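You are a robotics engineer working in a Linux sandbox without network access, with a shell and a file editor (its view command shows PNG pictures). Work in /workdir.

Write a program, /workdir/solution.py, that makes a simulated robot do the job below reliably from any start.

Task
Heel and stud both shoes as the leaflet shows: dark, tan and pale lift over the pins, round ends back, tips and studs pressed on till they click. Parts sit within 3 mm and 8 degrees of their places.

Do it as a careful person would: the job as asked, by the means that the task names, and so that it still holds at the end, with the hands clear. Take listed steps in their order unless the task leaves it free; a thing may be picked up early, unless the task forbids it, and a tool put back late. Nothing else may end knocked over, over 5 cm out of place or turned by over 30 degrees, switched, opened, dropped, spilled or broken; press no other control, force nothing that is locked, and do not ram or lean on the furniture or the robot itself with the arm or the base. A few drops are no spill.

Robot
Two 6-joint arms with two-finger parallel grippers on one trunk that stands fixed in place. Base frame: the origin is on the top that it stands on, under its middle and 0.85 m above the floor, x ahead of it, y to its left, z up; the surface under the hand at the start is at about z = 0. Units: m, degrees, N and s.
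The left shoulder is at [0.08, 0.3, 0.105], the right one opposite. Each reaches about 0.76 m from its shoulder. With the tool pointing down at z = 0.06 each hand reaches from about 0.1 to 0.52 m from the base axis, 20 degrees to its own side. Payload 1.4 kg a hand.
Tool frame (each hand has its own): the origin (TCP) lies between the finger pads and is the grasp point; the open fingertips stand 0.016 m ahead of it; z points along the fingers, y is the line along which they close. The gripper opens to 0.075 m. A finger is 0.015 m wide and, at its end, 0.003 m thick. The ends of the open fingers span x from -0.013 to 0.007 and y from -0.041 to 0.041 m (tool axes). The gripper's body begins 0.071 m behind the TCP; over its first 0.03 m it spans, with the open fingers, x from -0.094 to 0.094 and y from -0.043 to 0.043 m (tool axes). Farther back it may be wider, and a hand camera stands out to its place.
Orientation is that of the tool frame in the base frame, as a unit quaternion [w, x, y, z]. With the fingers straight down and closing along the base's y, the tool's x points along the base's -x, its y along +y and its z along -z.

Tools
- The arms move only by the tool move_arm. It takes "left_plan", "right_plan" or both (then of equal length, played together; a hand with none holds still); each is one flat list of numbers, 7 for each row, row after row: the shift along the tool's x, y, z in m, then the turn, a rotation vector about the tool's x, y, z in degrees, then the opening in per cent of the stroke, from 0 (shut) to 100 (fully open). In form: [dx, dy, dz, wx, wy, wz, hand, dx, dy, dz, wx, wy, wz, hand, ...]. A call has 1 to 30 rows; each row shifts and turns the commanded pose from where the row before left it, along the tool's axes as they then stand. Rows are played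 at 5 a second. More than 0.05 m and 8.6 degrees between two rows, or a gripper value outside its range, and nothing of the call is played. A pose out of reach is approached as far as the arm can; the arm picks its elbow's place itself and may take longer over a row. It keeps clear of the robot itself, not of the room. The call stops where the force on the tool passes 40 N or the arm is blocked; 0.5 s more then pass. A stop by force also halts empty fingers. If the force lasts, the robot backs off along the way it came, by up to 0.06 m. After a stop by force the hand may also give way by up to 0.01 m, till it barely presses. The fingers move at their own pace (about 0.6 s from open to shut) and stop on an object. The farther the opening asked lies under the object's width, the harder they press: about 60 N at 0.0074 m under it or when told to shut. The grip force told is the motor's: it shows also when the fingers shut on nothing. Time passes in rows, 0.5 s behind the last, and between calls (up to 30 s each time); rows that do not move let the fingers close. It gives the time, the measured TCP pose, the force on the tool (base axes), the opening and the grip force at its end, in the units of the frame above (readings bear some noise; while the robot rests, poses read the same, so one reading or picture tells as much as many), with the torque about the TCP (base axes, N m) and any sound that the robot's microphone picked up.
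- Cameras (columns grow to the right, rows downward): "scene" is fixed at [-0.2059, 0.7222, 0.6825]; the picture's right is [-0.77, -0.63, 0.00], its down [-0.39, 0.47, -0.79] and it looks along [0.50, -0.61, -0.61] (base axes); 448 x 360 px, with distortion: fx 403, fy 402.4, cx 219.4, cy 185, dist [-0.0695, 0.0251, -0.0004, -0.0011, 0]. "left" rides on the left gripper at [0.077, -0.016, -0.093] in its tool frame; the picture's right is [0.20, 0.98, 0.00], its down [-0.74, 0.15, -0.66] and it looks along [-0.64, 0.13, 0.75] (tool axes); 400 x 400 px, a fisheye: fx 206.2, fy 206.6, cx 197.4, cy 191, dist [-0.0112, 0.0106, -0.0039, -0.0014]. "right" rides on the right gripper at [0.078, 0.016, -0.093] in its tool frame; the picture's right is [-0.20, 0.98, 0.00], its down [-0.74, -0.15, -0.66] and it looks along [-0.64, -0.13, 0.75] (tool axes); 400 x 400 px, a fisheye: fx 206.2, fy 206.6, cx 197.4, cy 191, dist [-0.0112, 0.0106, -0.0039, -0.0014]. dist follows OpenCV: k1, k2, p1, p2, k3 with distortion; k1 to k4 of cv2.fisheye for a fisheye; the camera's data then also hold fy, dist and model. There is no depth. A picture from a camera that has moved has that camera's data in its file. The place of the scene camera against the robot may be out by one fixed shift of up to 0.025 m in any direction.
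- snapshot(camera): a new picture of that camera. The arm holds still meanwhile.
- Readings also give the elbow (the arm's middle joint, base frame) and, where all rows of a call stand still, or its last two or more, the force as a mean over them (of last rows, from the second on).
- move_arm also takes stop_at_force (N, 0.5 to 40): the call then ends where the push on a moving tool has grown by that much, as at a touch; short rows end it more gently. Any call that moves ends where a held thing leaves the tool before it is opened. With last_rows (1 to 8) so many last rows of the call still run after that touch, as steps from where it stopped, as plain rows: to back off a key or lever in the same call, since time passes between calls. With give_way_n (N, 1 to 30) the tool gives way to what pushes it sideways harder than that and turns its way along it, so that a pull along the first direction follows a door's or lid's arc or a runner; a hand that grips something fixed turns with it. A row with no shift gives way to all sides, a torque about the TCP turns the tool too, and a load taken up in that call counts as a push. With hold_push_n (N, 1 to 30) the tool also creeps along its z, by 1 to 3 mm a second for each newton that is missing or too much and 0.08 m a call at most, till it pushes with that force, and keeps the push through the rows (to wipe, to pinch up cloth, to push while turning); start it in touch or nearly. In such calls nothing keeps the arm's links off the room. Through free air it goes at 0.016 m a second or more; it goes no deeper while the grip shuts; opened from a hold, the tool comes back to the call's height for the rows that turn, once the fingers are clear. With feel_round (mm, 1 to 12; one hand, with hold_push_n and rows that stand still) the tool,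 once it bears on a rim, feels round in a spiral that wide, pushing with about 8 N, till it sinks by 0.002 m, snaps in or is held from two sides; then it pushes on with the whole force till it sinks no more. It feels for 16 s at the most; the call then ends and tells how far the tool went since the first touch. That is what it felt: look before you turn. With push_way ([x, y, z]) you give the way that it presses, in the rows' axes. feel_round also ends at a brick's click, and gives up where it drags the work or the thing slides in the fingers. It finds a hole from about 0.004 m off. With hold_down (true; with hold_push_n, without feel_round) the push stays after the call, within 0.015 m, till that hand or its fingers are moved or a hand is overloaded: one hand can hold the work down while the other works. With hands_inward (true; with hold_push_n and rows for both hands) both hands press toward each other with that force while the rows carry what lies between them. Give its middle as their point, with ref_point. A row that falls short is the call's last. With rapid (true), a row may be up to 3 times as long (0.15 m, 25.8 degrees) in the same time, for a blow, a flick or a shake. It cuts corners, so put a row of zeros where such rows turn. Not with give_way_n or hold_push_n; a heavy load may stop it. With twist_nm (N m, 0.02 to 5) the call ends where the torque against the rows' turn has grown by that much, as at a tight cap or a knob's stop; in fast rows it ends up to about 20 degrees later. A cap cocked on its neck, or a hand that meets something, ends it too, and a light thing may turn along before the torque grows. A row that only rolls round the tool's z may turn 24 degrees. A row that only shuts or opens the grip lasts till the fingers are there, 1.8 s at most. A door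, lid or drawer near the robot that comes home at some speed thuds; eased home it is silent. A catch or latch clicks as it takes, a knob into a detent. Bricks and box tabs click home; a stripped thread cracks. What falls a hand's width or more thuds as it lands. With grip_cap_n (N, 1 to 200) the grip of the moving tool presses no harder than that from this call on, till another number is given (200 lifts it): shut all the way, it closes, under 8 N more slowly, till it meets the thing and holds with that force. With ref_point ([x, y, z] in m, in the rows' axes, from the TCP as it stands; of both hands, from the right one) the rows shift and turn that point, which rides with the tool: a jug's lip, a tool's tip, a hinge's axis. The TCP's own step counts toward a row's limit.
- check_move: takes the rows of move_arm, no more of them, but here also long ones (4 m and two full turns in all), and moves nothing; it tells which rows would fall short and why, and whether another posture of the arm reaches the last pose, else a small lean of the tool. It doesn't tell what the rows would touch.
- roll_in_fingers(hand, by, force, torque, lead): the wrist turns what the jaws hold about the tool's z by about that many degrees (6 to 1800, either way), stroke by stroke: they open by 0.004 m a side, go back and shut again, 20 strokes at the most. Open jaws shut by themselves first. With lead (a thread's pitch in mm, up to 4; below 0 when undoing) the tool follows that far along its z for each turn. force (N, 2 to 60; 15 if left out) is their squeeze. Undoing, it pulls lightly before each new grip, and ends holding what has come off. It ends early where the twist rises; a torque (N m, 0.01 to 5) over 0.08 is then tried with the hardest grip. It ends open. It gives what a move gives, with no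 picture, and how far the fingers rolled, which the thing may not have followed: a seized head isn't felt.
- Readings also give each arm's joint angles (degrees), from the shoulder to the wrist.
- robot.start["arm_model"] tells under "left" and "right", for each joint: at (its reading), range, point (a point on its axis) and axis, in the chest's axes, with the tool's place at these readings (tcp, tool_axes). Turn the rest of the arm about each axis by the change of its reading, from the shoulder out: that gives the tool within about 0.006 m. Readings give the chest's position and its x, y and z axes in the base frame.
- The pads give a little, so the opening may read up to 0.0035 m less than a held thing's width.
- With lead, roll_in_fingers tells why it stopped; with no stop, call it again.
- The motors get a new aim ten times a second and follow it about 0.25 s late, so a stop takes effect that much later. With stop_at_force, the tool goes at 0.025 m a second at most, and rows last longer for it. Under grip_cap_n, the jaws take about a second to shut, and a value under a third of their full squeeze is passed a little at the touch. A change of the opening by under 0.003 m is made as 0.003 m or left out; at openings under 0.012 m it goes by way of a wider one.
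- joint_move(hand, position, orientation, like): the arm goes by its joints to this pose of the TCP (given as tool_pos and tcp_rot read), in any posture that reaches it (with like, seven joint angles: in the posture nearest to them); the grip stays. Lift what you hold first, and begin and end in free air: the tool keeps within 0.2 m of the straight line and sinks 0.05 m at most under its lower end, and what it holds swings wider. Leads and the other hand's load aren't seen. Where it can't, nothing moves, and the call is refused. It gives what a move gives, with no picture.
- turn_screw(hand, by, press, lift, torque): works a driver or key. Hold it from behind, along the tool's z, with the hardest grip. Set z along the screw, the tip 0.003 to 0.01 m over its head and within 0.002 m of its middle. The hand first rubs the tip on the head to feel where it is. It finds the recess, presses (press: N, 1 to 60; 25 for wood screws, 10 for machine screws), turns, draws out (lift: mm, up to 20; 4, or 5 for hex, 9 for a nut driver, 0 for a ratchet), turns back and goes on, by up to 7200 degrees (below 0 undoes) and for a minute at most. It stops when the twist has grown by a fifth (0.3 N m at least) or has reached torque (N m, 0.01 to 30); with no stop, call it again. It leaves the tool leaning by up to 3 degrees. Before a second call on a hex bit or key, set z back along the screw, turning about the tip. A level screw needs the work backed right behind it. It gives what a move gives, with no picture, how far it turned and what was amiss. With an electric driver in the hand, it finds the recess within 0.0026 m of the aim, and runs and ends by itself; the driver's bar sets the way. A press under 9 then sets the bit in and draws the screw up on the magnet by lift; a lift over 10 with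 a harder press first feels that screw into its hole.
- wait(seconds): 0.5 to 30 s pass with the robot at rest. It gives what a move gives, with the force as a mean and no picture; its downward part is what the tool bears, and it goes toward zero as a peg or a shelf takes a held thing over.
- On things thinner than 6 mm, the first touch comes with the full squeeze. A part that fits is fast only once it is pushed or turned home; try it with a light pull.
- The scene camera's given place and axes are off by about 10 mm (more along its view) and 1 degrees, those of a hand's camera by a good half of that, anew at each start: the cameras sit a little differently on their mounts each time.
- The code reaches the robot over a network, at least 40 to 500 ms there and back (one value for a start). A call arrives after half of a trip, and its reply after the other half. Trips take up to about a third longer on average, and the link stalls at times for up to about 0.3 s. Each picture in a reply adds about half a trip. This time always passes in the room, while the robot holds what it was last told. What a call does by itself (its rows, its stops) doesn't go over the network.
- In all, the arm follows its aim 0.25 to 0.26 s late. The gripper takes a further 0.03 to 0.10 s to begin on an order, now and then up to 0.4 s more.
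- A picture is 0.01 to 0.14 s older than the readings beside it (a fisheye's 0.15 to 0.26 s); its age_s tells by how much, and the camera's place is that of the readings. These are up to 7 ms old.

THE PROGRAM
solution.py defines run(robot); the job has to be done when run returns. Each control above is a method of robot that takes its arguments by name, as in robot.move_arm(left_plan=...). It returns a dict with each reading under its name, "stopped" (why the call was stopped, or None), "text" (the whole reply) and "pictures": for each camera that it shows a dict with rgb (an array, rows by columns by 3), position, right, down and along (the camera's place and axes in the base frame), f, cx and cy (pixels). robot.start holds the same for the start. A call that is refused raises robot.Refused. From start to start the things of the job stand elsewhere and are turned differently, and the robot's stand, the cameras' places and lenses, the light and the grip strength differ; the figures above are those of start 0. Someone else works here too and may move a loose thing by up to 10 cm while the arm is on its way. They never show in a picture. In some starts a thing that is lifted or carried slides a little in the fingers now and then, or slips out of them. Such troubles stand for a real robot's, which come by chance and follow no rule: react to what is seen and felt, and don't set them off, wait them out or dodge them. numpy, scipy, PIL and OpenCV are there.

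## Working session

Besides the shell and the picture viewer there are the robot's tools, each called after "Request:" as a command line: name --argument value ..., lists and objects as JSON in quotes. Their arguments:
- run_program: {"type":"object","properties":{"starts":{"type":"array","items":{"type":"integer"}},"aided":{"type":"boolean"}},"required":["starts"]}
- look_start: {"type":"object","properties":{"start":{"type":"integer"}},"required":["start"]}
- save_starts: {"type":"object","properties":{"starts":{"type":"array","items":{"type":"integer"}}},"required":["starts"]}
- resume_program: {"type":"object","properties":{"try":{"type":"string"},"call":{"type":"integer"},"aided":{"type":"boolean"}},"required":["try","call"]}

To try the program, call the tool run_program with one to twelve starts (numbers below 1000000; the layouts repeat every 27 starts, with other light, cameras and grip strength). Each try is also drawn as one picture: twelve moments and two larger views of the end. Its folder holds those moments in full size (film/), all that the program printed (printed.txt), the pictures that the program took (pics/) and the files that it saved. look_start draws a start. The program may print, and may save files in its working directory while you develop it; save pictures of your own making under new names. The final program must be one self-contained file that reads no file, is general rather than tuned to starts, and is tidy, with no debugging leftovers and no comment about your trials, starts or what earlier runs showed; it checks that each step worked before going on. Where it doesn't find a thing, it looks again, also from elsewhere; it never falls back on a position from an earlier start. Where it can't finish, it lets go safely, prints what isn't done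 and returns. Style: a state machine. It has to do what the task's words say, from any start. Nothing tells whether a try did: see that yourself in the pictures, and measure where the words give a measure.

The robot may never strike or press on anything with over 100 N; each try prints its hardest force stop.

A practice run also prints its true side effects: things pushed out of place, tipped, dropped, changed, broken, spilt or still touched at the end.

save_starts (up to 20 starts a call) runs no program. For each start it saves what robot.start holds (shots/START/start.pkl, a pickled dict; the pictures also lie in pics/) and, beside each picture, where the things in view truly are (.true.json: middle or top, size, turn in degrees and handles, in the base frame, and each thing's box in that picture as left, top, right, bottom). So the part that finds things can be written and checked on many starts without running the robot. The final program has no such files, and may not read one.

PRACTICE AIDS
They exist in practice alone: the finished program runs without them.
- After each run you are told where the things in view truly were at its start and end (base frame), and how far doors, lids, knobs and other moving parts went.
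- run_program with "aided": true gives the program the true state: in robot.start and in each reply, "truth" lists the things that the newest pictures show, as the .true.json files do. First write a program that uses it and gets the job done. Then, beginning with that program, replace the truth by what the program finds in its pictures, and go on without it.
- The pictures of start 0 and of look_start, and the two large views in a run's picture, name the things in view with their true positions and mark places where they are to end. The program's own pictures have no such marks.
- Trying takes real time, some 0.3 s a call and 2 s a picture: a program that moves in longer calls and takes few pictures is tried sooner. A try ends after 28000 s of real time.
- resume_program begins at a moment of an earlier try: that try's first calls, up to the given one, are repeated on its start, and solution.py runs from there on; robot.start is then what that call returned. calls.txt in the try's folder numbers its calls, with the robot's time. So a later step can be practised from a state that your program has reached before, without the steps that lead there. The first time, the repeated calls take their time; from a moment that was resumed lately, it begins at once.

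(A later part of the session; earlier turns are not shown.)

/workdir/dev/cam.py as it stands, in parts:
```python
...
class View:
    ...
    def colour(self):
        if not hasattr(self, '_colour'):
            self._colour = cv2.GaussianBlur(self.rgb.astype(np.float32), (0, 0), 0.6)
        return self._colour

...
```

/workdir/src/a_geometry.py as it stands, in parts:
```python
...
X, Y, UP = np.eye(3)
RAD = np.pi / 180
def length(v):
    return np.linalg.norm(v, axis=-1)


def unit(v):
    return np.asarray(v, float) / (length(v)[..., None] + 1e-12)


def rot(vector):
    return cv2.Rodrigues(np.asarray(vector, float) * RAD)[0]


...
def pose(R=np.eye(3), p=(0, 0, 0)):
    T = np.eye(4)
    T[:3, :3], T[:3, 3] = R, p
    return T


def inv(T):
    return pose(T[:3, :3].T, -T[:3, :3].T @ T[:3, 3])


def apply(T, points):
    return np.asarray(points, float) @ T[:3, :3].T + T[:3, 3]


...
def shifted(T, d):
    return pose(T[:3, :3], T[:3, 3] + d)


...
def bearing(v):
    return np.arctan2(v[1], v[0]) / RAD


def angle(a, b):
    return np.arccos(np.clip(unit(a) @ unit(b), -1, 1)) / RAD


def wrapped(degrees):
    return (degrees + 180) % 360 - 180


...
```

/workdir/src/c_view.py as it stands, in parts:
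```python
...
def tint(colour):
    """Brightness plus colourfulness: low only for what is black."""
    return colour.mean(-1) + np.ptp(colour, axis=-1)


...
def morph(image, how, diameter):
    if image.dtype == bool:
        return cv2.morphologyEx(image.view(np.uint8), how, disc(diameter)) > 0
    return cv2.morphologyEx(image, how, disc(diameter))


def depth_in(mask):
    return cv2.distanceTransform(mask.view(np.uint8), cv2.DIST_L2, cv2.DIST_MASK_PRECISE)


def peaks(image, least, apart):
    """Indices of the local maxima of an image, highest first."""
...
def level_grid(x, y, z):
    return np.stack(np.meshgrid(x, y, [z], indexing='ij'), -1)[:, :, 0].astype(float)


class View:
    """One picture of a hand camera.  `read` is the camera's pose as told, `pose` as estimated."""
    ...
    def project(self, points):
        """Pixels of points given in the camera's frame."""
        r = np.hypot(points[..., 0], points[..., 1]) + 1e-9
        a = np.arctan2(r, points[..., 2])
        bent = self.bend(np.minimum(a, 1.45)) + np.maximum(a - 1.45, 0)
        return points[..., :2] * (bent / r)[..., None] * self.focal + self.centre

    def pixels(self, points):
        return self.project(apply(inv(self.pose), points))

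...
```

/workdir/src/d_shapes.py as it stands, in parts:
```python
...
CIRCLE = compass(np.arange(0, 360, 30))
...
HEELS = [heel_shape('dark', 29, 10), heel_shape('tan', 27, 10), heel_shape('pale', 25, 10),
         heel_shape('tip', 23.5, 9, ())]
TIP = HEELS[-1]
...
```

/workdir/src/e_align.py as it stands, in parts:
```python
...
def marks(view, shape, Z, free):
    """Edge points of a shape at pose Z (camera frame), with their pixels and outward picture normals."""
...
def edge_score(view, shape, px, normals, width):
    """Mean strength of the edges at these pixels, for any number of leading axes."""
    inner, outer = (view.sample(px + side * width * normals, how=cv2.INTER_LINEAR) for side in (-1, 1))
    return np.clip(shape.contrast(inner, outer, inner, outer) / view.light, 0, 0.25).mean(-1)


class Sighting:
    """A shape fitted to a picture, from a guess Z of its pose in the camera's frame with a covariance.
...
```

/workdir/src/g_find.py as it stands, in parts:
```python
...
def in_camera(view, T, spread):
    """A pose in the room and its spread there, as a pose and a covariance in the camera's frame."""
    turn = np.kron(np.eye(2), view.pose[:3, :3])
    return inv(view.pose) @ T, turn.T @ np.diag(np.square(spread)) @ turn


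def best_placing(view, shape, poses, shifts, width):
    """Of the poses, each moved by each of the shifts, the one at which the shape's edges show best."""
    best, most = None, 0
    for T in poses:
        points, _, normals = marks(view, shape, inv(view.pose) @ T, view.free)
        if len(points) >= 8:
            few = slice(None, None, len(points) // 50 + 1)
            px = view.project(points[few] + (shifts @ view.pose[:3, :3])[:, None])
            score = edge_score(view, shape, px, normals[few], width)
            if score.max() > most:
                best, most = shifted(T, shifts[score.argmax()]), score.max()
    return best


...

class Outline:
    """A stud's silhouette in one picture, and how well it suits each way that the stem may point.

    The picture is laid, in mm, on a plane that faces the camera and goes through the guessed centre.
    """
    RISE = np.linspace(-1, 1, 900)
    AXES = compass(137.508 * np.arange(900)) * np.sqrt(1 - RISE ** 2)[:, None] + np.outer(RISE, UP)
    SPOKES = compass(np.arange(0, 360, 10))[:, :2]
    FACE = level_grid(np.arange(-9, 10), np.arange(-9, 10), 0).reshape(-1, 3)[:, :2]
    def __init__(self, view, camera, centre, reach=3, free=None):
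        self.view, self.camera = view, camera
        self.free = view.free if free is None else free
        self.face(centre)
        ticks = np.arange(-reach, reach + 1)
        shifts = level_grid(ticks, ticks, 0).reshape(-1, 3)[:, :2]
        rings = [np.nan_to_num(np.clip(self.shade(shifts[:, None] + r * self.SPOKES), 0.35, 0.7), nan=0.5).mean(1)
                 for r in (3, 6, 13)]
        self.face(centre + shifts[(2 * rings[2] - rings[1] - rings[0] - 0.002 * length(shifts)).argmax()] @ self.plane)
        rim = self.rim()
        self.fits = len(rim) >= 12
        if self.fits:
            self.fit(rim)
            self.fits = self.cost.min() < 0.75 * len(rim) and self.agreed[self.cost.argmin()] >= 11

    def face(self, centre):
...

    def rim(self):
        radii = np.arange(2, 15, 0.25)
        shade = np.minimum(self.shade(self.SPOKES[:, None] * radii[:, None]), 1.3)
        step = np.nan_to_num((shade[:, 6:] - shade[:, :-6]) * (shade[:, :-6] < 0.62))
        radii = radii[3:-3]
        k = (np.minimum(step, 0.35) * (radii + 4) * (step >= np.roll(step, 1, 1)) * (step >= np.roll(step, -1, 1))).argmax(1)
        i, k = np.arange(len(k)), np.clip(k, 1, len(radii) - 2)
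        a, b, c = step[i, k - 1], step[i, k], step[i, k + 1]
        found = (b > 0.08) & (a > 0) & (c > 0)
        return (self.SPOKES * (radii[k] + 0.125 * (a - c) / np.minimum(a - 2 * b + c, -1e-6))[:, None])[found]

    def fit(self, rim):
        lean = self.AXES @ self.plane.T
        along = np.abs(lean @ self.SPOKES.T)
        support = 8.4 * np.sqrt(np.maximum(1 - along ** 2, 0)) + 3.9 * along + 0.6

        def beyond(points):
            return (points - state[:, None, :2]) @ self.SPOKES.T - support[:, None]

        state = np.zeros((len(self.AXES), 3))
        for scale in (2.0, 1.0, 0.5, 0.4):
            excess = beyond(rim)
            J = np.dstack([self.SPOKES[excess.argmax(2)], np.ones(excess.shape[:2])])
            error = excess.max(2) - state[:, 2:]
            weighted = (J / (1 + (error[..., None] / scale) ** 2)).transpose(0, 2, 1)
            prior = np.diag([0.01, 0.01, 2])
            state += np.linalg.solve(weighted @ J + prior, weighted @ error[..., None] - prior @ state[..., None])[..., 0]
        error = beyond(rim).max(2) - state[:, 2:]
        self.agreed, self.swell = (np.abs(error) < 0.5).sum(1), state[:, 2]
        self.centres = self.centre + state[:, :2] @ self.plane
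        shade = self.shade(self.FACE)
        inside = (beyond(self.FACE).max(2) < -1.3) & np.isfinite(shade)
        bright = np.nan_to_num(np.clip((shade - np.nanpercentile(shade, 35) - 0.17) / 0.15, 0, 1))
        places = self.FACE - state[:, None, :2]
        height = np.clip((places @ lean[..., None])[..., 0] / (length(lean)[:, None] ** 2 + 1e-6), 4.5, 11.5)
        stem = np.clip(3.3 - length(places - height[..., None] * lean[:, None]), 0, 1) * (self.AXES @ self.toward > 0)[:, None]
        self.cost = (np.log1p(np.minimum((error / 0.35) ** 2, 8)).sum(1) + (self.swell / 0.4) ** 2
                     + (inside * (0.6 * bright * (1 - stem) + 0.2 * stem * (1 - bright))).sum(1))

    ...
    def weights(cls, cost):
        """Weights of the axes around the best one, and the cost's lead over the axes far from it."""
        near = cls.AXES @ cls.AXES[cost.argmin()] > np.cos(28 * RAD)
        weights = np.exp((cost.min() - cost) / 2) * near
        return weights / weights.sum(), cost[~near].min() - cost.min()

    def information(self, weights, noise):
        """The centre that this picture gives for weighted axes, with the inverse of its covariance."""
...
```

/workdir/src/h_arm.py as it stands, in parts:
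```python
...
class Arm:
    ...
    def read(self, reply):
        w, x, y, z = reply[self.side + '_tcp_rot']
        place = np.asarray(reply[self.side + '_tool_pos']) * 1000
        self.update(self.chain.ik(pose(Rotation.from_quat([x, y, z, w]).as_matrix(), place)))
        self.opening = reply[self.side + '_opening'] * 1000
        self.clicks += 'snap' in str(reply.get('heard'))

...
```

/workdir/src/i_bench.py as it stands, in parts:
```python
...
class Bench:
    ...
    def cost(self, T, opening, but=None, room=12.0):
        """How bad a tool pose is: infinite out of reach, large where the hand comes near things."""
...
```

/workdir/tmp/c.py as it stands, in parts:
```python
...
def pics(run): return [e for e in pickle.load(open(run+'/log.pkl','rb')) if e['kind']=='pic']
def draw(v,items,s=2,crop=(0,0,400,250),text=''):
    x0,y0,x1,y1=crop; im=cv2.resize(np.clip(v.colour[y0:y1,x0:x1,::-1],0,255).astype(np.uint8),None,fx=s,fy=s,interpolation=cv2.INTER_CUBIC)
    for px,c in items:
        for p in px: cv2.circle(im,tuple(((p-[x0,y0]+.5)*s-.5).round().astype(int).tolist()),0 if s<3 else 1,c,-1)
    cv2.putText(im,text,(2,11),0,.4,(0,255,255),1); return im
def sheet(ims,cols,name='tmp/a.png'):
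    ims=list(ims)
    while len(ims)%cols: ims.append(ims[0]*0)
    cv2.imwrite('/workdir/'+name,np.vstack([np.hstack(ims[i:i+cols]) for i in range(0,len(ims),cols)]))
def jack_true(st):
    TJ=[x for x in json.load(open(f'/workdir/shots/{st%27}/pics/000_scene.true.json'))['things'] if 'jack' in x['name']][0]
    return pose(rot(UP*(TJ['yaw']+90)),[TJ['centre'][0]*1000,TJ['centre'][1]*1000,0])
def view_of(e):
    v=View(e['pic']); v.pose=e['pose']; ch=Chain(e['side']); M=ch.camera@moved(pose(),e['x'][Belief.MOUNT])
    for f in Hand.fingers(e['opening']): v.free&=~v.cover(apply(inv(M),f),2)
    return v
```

View /workdir/tmp/a.png

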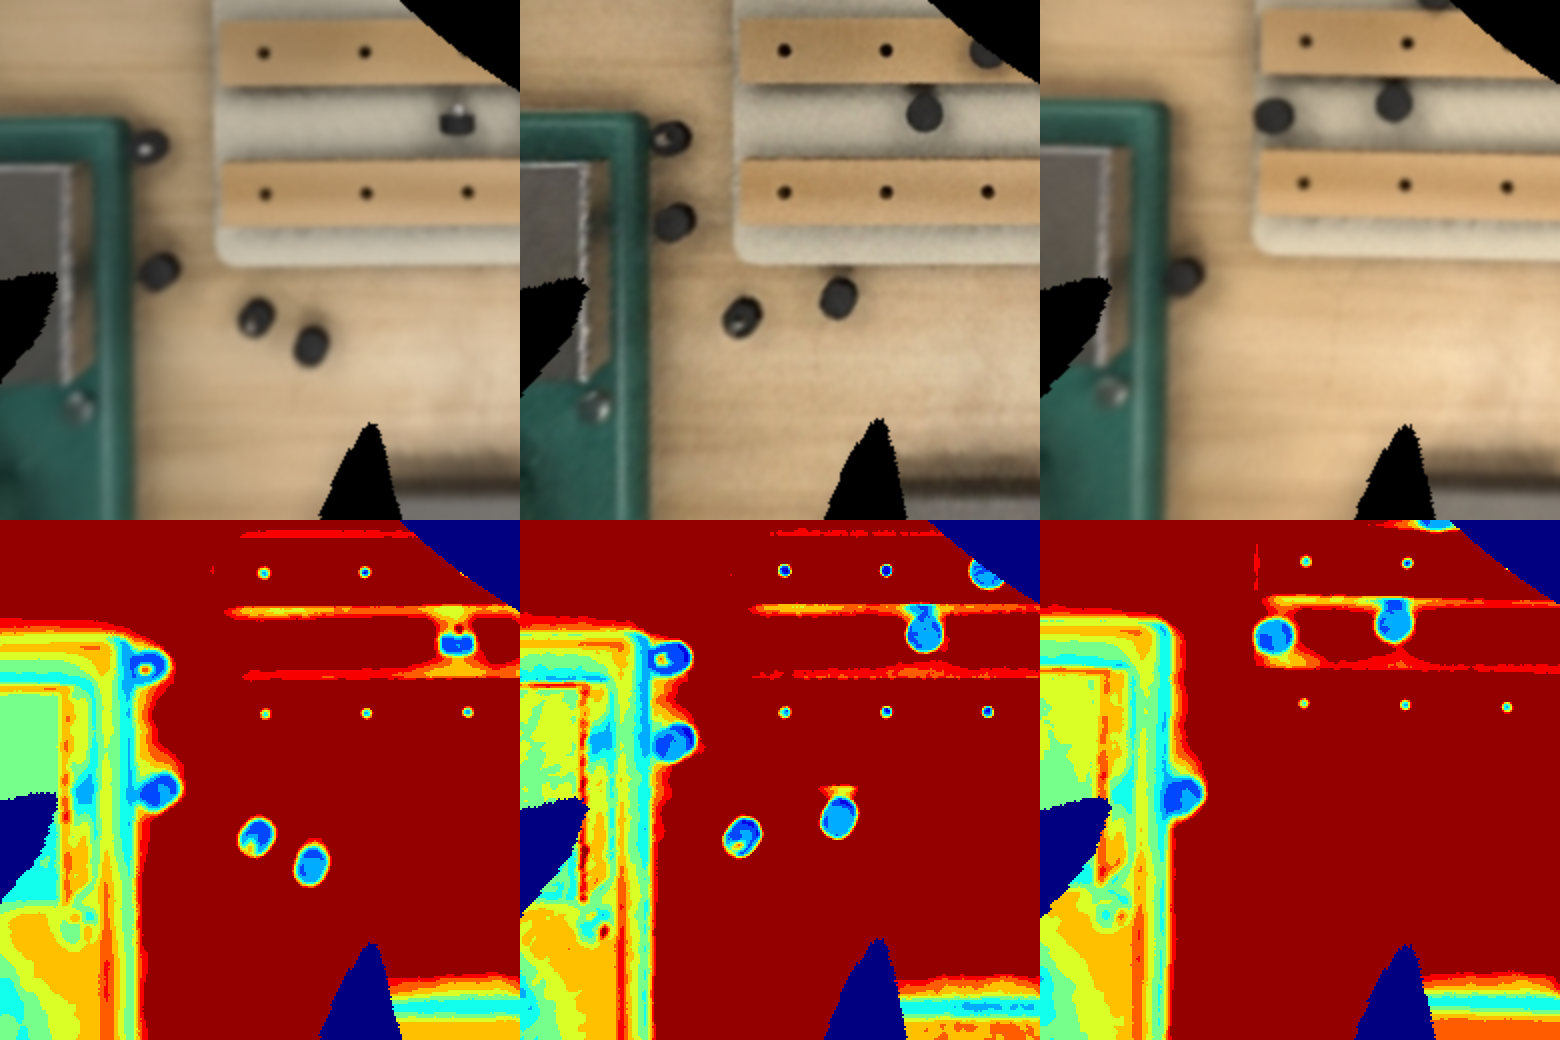

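```bash
cd /workdir && python3 - <<'E'
p='/workdir/src/g_find.py'; s=open(p).read()
a=s.index('def best_placing'); b=s.index('class Outline')
s=s[:a]+'''def placings(view, shape, poses, shifts, width):
    """The poses, each shifted to where the shape's edges show best, the best first."""
    scored = []
    for T in poses:
        points, _, normals = marks(view, shape, inv(view.pose) @ T, view.free)
        if len(points) >= 8:
            few = slice(None, None, len(points) // 50 + 1)
            px = view.project(points[few] + (shifts @ view.pose[:3, :3])[:, None])
            score = edge_score(view, shape, px, normals[few], width)
            scored.append((score.max(), shifted(T, shifts[score.argmax()])))
    return [T for _, T in sorted(scored, key=lambda pair: -pair[0])]


def square(half, pace):
    ticks = np.arange(-half, half + 1, pace)
    return level_grid(ticks, ticks, 0).reshape(-1, 3)


def heel_kind(view, T):
    """The kind of lift or tip that the top face of a part at T looks like, or None."""
    face = np.vstack([f * TIP.rim for f in (0.85, 0.65)] + [np.outer(np.arange(-15, 16, 3), Y)]) + 5 * UP
    colours, seen = view.at(apply(T, face))
    if seen.mean() < 0.5:
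        return None
    red, green, blue = typical = np.median(colours[seen], 0)
    if np.percentile(length(colours[seen] - typical), 85) > 0.12 * length(typical) + 10:
        return None
    if red > 2.15 * blue:
        return HEELS[1]
    if green > 0.62 * view.light:
        return HEELS[2] if red > 1.3 * blue else None
    return HEELS[0] if red > 1.22 * green else TIP if red > 0.88 * green else None


class TopView:
    """The table around a camera as seen from above, at the height of the parts, one cell to the mm."""

    def __init__(self, view):
        self.view = view
        eye, ticks = view.pose[:3, 3], np.arange(-270, 271)
        self.points = level_grid(eye[0] + ticks, eye[1] + ticks, 14)
        self.colour, self.seen = view.at(self.points)
        self.seen &= unit(eye - self.points)[..., 2] > 0.45

    def heels(self):
        """Shapes and poses of the lifts and tips, from their pairs of holes or as dark patches."""
        view, grey = self.view, self.colour.mean(2)
        hollow = 1 - grey / np.maximum(morph(grey, cv2.MORPH_CLOSE, 13), 1)
        holes = peaks(hollow * (depth_in(self.seen) > 7), 0.17, 8)
        guesses = [((holes[a] + holes[b]) / 2, bearing(holes[a] - holes[b]) + np.array([0, 180]))
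                   for a, b in sorted(cKDTree(holes).query_pairs(26.5)) if length(holes[a] - holes[b]) > 19.5]
        dark = depth_in(morph(self.seen & (self.colour[..., 2] < 0.5 * view.light), cv2.MORPH_CLOSE, 9))
        guesses += [(cell, np.arange(0, 360, 15)) for cell in peaks(dark, 16, 30) if dark[tuple(cell)] < 40]
        found = []
        for cell, yaws in guesses:
            centre = self.points[0, 0] + [*cell, -5]
            shape = heel_kind(view, pose(0.8 * np.eye(3), centre + UP))
            if shape is None or any(length(centre - T[:3, 3]) < 25 for _, T in found):
                continue
            tried, fits = [], []
            for T in placings(view, shape, [pose(rot(UP * yaw), centre) for yaw in yaws], square(6, 2), 1.5):
                if all(angle(T[:3, 0], other) > 50 for other in tried):
                    tried.append(T[:3, 0])
                    fits.append(Sighting(view, shape, *in_camera(view, T, [4, 4, 6, 5, 5, 7])))
            fit = max(fits, key=lambda fit: fit.count - 0.5 * fit.count / (fit.share + 1e-6), default=None)
            if fit and fit.share > 0.75 and fit.count > 28:
                T = view.pose @ fit.Z
                if -6 < T[2, 3] < 26 and heel_kind(view, T) is shape:
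                    found.append((shape, T))
        return found

    def studs(self):
        """Outlines of the black patches that have a stud's size and stand out from the ground."""
        light = self.view.light
        neutral = self.colour[..., 1] - self.colour[..., 0] < 0.06 * light
        black = np.clip((0.55 - tint(self.colour) / light) / 0.15, 0, 1) * neutral * self.seen
        black = morph(black.astype(np.float32), cv2.MORPH_CLOSE, 7)
        found = []
        for cell in peaks(cv2.GaussianBlur(black, (0, 0), 3.5) - cv2.GaussianBlur(black, (0, 0), 10), 0.27, 12):
            point = self.points[tuple(cell)]
            colours, seen = self.view.at(point + 18 * CIRCLE)
            if seen.sum() >= 9 and (seen & (tint(colours) > 0.7 * light)).sum() >= 5:
                outline = Outline(self.view, self.view.pose, point)
                if outline.round and all(length(outline.centre - other.centre) > 10 for other in found):
                    found.append(outline)
        return found


'''+s[b:]
s=s.replace('''        ticks = np.arange(-reach, reach + 1)
        shifts = level_grid(ticks, ticks, 0).reshape(-1, 3)[:, :2]
''','''        shifts = square(reach, 1)[:, :2]
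''')
s=s.replace('''        self.fits = len(rim) >= 12
        if self.fits:
            self.fit(rim)
            self.fits = self.cost.min() < 0.75 * len(rim) and self.agreed[self.cost.argmin()] >= 11
''','''        self.agreed = 0
        if len(rim) >= 10:
            self.fit(rim)
        self.round = self.agreed >= 18
''')
s=s.replace('''        self.agreed, self.swell = (np.abs(error) < 0.5).sum(1), state[:, 2]
''','''        self.agreed, self.swell = (np.abs(error) < 0.5).sum(1).max(), state[:, 2]
''')
open(p,'w').write(s)
E
cat > tmp/t_find.py <<'E'
exec(open('/workdir/tmp/c.py').read())
sides=sys.argv[1:] or ['left','right']
for st in (2,4,6,24):
    D=pics(f'runs/018_start{st}')
    for side in sides:
        E=[e for e in D if e['side']==side and e['tag'] not in('jack','near')]; good=[]; bad=[]; t0=time.time()
        for n,e in enumerate(E):
            v=view_of(e); G=e['jack']@inv(jack_true(st)); tv=TopView(v)
            tr=[x for x in e['truth'] if ('stud' if side=='right' else 'heel ') in x['name'] and 'board' not in x['name']]
            P=np.array([apply(G,np.array(x['centre'])*1000) for x in tr]).reshape(-1,3); used=set()
            if side=='left':
                for sh,T in tv.heels():
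                    d=length(P-apply(T,sh.middle)); k=d.argmin() if len(d) else 0
                    if len(d) and d[k]<25:
                        used.add(k); y=wrapped(bearing(T[:3,0])-bearing(G[:3,0])-tr[k]['yaw']-90); good.append(d[k])
                        if abs(y)>4 or sh.name not in tr[k]['name']: bad.append(f"{n}:{sh.name}/{tr[k]['name'][:4]} d{d[k]:.0f} yaw{y:.0f}")
                    else: bad.append(f'{n}:FALSE {sh.name} {T[:3,3].round()}')
            else:
                for o in tv.studs():
                    c=o.centre; d=length(np.cross(P-c,o.toward)); k=d.argmin() if len(d) else 0
                    if len(d) and d[k]<14: used.add(k); good.append(o.agreed)
                    else: bad.append(f'{n}:FALSE {c[:2].round()} {o.agreed}')
            bad+=[f"{n}:MISS {tr[k]['name'][:4]} {P[k].round()}" for k in range(len(tr)) if k not in used and v.at(P[k]+(16 if side=='right' else 28)*CIRCLE)[1].all() and unit(v.pose[:3,3]-P[k])[2]>.55]
        print(st,side[0],len(E),'pics %.1fs'%(time.time()-t0),len(good),np.percentile(good,[0,10,50,90,100]).round(),bad)
E
python3 tmp/t_find.py
```

```text
2 l 4 pics 1.0s 17 [1. 2. 3. 7. 8.] ['0:FALSE pale [550. 401.   7.]', '1:FALSE tan [277. 569.  15.]', '1:MISS pale [452. 361.  13.]', '1:MISS rubb [414. 457.  13.]']
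2 r 9 pics 5.8s 29 [18. 20. 29. 36. 36.] ['0:MISS sole [ 413. -327.    8.]', '1:MISS sole [ 194. -214.    8.]', '1:MISS sole [ 413. -327.    8.]', '1:MISS sole [ 211. -151.    8.]', '1:MISS sole [ 311. -411.   10.]', '4:FALSE [ 379. -400.] 26', '8:FALSE [ 379. -395.] 28']
4 l 4 pics 1.2s 20 [ 2.  3.  4.  9. 10.] ['1:FALSE tan [226. 578.   9.]', '1:MISS rubb [358. 459.  13.]', '3:dark/dark d7 yaw5']
4 r 1 pics 0.7s 3 [18. 19. 25. 32. 34.] []
6 l 4 pics 1.1s 19 [2. 3. 5. 8. 8.] ['0:pale/pale d2 yaw7', '1:MISS pale [445. 361.  13.]', '1:MISS tan  [443. 266.  13.]']
6 r 7 pics 7.1s 36 [18. 20. 28. 36. 36.] ['0:FALSE [ 367. -158.] 29', '0:FALSE [ 484. -223.] 18', '0:FALSE [ 483. -248.] 18', '0:FALSE [ 506. -209.] 18', '0:MISS sole [ 387. -322.    8.]', '1:MISS sole [ 387. -322.    8.]', '4:FALSE [ 451. -522.] 23', '5:FALSE [ 499. -320.] 18', '6:FALSE [ 443. -450.] 18', '6:FALSE [ 507. -310.] 23', '6:FALSE [ 575. -292.] 23']
24 l 5 pics 1.4s 24 [ 2.  3.  5.  8. 11.] ['1:MISS rubb [346. 369.  13.]']
24 r 6 pics 4.4s 20 [19. 21. 26. 31. 35.] ['0:FALSE [ 372. -150.] 23', '0:MISS sole [ 377. -412.    8.]', '1:MISS sole [ 192. -244.    8.]', '1:MISS sole [ 180. -157.    8.]']
```

```bash
cd /workdir && cat > tmp/v5.py <<'E'
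exec(open('/workdir/tmp/c.py').read())
ims=[]
for st,n,p in ((2,0,[413,-327,11]),(2,1,[194,-214,6]),(2,1,[211,-151,11]),(6,0,[387,-322,11]),(24,0,[377,-412,11]),(24,1,[192,-244,6]),(24,1,[180,-157,11]),(2,4,[379,-400,14]),(6,0,[367,-158,14]),(6,0,[484,-223,14]),(6,4,[451,-522,14]),(6,6,[507,-310,14]),(6,6,[575,-292,14]),(24,0,[372,-150,14])):
    e=[e for e in pics(f'runs/018_start{st}') if e['side']=='right' and e['tag'] not in('jack','near')][n]
    v=view_of(e); o=Outline(v,v.pose,np.array(p,float),8); r=o.rim(); px=v.pixels(o.centre+r@o.plane); c=np.clip(v.pixels(o.centre).round().astype(int),20,380)
    ims.append(draw(v,[(px,(0,255,0))],5,(c[0]-20,c[1]-20,c[0]+20,c[1]+20),f'{len(r)} {o.agreed} sw{o.swell[o.cost.argmin()]:.1f} d{length(o.eye-o.centre):.0f}'))
sheet(ims,7)
for st in (2,6,24):
    D=[e for e in pics(f'runs/018_start{st}') if e['side']=='right' and e['tag'] in('top','near')]
    for a,b in zip(D[::2],D[1::2]):
        t=a['target']; G=a['jack']@inv(jack_true(st)); c=apply(G,np.array(t['centre'])*1000)+UP*3.5*np.cos(t['tilt']*RAD)
        O=[Outline(v,v.pose,c,8) for v in map(view_of,(a,b))]; out=[]
        for cost in (O[0].cost,O[1].cost,O[0].cost+O[1].cost):
            w,lead=Outline.weights(cost); ax=unit(w@Outline.AXES); out.append('%3.0f/%4.0f lead %4.1f'%(angle(ax,-UP),bearing(ax),lead))
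        I=[o.information(w,.3) for o in O]; x=np.linalg.solve(sum(i for _,i in I),sum(i@p for p,i in I))
        print(st,'tilt %3d'%t['tilt'],out,[o.agreed.item() for o in O],'swell',np.round([w@o.swell for o in O],2),'err',(x-c).round(1))
E
python3 tmp/v5.py
```

```text
2 tilt  90 [' 90/-179 lead  5.2', ' 93/-178 lead 17.1', ' 90/-179 lead 25.9'] [32, 30] swell [-0.41 -0.42] err [ 4.5  1.2 -0.9]
2 tilt  90 [' 92/-176 lead  2.9', ' 94/-175 lead 14.1', ' 93/-176 lead 17.5'] [32, 29] swell [-0.51 -0.43] err [ 4.3  1.  -0.3]
2 tilt 180 ['177/  43 lead  3.2', '178/-118 lead  5.8', '179/ -30 lead 10.8'] [32, 29] swell [-0.41 -0.29] err [ 2.2 -2.9 -3.4]
2 tilt 161 ['147/  62 lead  6.2', '156/  87 lead  6.1', '149/  65 lead 11.1'] [19, 25] swell [0.48 0.02] err [ 1.8 -1.9 -1.6]
2 tilt 180 ['176/ -59 lead 16.3', '179/   9 lead 11.1', '180/  -1 lead 27.5'] [36, 30] swell [-0.2  -0.34] err [1.8 1.3 2.4]
2 tilt   0 [' 62/ -85 lead  0.3', '  1/ -78 lead  1.0', '  3/ -88 lead 11.3'] [29, 20] swell [-0.41  0.03] err [ 2.6 -4.9 -6.4]
2 tilt   0 [' 24/-103 lead  2.8', '112/ -96 lead  0.9', '  5/-103 lead 10.3'] [36, 26] swell [-0.35 -0.14] err [ 2.1  1.3 -3.8]
6 tilt  90 [' 47/ 171 lead  2.5', ' 89/  -2 lead  0.8', ' 87/   1 lead 10.8'] [36, 35] swell [-0.19 -0.17] err [ 0.4 -0.4 -0. ]
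6 tilt 180 ['177/  95 lead  6.5', '178/   2 lead  7.6', '179/   6 lead 14.4'] [36, 33] swell [-0.23 -0.19] err [ 5.3 -3.2 -1.8]
6 tilt 180 ['170/  74 lead  2.9', '179/  34 lead  3.1', '177/  81 lead  4.9'] [31, 33] swell [-0.13 -0.3 ] err [ 3.7 -0.8  1.1]
6 tilt   0 ['  2/ -98 lead  0.3', '  1/ -79 lead  1.9', '  1/ -82 lead 13.6'] [31, 36] swell [-0.13 -0.35] err [ 3.7  0.  -0.6]
6 tilt   0 [' 47/ -52 lead  0.2', '  0/-167 lead  1.5', '  0/ 164 lead 14.0'] [36, 36] swell [-0.19 -0.17] err [ 3.9  1.3 -1.6]
24 tilt  41 [' 39/ -12 lead  0.4', ' 63/  -7 lead  2.6', ' 46/ -12 lead  7.5'] [36, 31] swell [-0.25 -0.13] err [ 0.6  0.9 -0.5]
24 tilt 180 ['179/  58 lead 10.9', '179/  32 lead 11.3', '179/  16 lead 22.7'] [33, 25] swell [-0.26 -0.45] err [ 4.1 -0.2 -1.8]
24 tilt   0 [' 65/ -27 lead  2.3', '  6/ -78 lead  1.0', '  6/-101 lead  2.9'] [24, 24] swell [0.48 0.  ] err [ 3.9 -3.1 -2.8]
24 tilt   0 ['  2/-140 lead  0.0', '  0/ 173 lead  1.0', '  0/ 150 lead 14.5'] [27, 30] swell [-0.28 -0.34] err [ 3.1 -0.9 -2.1]
```

View /workdir/tmp/a.png

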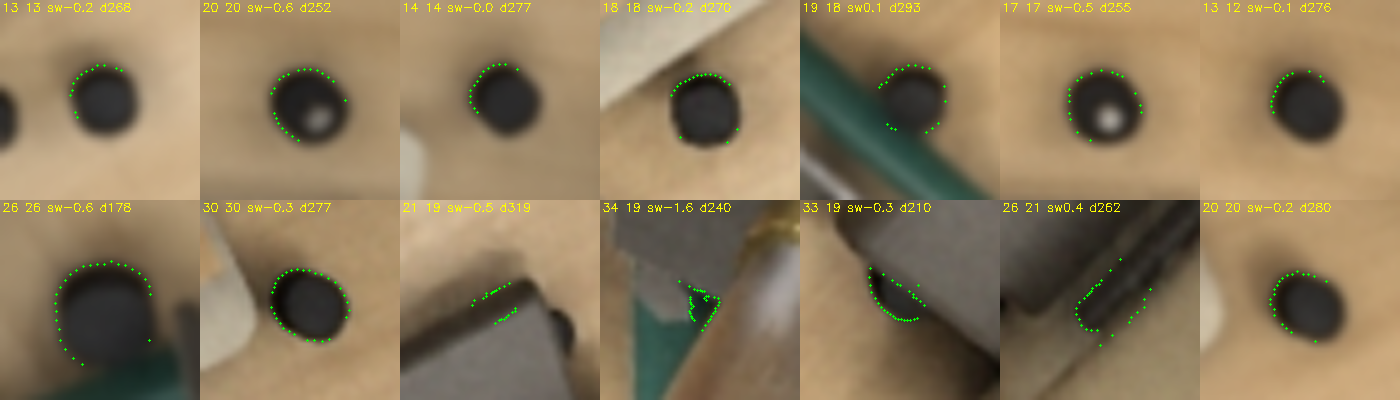

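```bash
cd /workdir && python3 - <<'E'
p='/workdir/src/g_find.py'; s=open(p).read()
a=s.index('    def rim(self):'); b=s.index('    def fit(self, rim):')
s=s[:a]+'''    def rim(self):
        radii = np.arange(0.5, 15, 0.25)
        shade = self.shade(self.SPOKES[:, None] * radii[:, None])
        step = np.nan_to_num((shade[:, 11:] - shade[:, 5:-6]) * (shade[:, :-11] < 0.55))
        radii = radii[8:-3]
        peak = (step >= np.roll(step, 1, 1)) & (step >= np.roll(step, -1, 1))
        i, k = np.arange(len(step)), np.clip((np.minimum(step, 0.35) * (radii + 4) * peak).argmax(1), 1, len(radii) - 2)
        a, b, c = step[i, k - 1], step[i, k], step[i, k + 1]
        found = (b > 0.08) & (a > 0) & (c > 0) & peak[i, k]
        return (self.SPOKES * (radii[k] + 0.125 * (a - c) / np.minimum(a - 2 * b + c, -1e-6))[:, None])[found]

'''+s[b:]
s=s.replace("3.9 * along + 0.6","3.9 * along + 0.35")
s=s.replace("self.round = self.agreed >= 18","self.round = self.agreed >= 19 and self.agreed > 0.68 * len(rim)")
open(p,'w').write(s)
E
python3 tmp/t_find.py right; python3 tmp/v5.py | awk '{print}' | cut -c1-20,60-200 | head -16
cat > tmp/v6.py <<'E'
exec(open('/workdir/tmp/c.py').read())
for side in ('left','right'):
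  R=[]
  for st in range(27):
    S=pickle.load(open(f'shots/{st}/start.pkl','rb')); v=View(S['pictures'][side]); s=1 if side=='left' else -1
    P=level_grid(np.arange(260,450,3),s*np.arange(170,520,3),8); c,seen=v.at(P); c=c[seen]; c=c[c.mean(1)>.6*v.light]
    w=(c[:,0]-c[:,2])/c[:,1]; w=w[(w>-.1)&(w<.8)]; t=.36
    for _ in range(5): t=(np.median(w[w<t])+np.median(w[w>t]))/2
    R.append([np.median(w[w<t]),np.percentile(w[w<t],90),np.percentile(w[w>t],10),np.median(w[w>t])])
  R=np.array(R); print(side,'min',R.min(0),'max',R.max(0))
E
python3 tmp/v6.py
```

```text
2 r 9 pics 6.3s 30 [22. 26. 32. 36. 36.] ['0:MISS sole [ 311. -411.   10.]', '1:MISS sole [ 413. -327.    8.]', '1:MISS sole [ 311. -411.   10.]', '4:FALSE [ 379. -400.] 26', '5:MISS sole [ 311. -411.   10.]', '8:FALSE [ 379. -395.] 28']
4 r 1 pics 0.6s 3 [33. 33. 34. 36. 36.] ['0:FALSE [ 453. -205.] 21', '0:FALSE [ 475. -190.] 20']
6 r 7 pics 7.5s 38 [24. 27. 32. 36. 36.] ['0:FALSE [ 367. -158.] 36', '0:FALSE [ 484. -223.] 21', '0:FALSE [ 483. -248.] 20', '2:FALSE [ 367. -154.] 30', '2:FALSE [ 357. -159.] 29', '4:FALSE [ 451. -522.] 19', '5:FALSE [ 499. -320.] 21', '6:FALSE [ 507. -310.] 24', '6:FALSE [ 575. -292.] 24']
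24 r 6 pics 4.5s 24 [22. 25. 32. 36. 36.] ['0:FALSE [ 372. -150.] 35', '2:FALSE [ 494. -208.] 24', '3:FALSE [ 368. -151.] 32', '3:FALSE [ 304. -415.] 19']
2 tilt  90 [' 90/-170/-179 lead 24.8'] [32, 30] swell [-0.18 -0.16] err [ 4.5  1.2 -0.9]
2 tilt  90 [' 92/-173/-177 lead 18.4'] [31, 29] swell [-0.27 -0.17] err [ 4.3  1.  -0.4]
2 tilt 180 ['178/   9/ -24 lead 10.1'] [36, 29] swell [-0.18 -0.07] err [ 2.2 -2.8 -3.4]
2 tilt 161 ['148/  60/  68 lead  9.2'] [21, 25] swell [0.57 0.06] err [ 1.7 -2.1 -2. ]
2 tilt 180 ['175/ -50/  -1 lead 26.0'] [36, 32] swell [ 0.03 -0.11] err [1.8 1.4 2.4]
2 tilt   0 [' 64/ -85/ -88 lead 12.2'] [29, 20] swell [-0.19  0.15] err [ 2.6 -4.9 -6.5]
2 tilt   0 [' 25/-104/-101 lead 10.1'] [36, 26] swell [-0.12  0.06] err [ 2.1  1.3 -3.8]
6 tilt  90 [' 47/ 177/   1 lead 10.9'] [36, 35] swell [0.03 0.08] err [ 0.4 -0.4  0. ]
6 tilt 180 ['176/  99/  17 lead 14.0'] [35, 33] swell [0.01 0.04] err [ 5.2 -3.1 -1.7]
6 tilt 180 ['169/  78/  79 lead  4.0'] [30, 33] swell [ 0.07 -0.07] err [ 3.7 -0.8  1.1]
6 tilt   0 ['  3/-100/ -79 lead 13.1'] [31, 36] swell [ 0.11 -0.11] err [ 3.6  0.  -0.5]
6 tilt   0 [' 48/ -50/-177 lead 13.8'] [36, 36] swell [0.04 0.08] err [ 3.9  1.3 -1.5]
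24 tilt  41 [' 44/ -44/ -10 lead  5.8'] [36, 35] swell [0.   0.09] err [ 0.5  0.8 -0.4]
24 tilt 180 ['178/  79/   9 lead 22.2'] [36, 31] swell [-0.03 -0.2 ] err [ 4.  -0.2 -1.7]
24 tilt   0 [' 65/ - 8/-108 lead  1.4'] [25, 23] swell [0.69 0.18] err [ 4.  -3.  -2.8]
24 tilt   0 [' 73/-1 0/ 165 lead 13.8'] [36, 36] swell [-0.05 -0.05] err [ 3.2 -0.6 -1.8]
left min [0.1  0.12 0.27 0.35] max [0.31 0.33 0.48 0.57]
right min [0.12 0.16 0.31 0.37] max [0.29 0.35 0.47 0.55]
```

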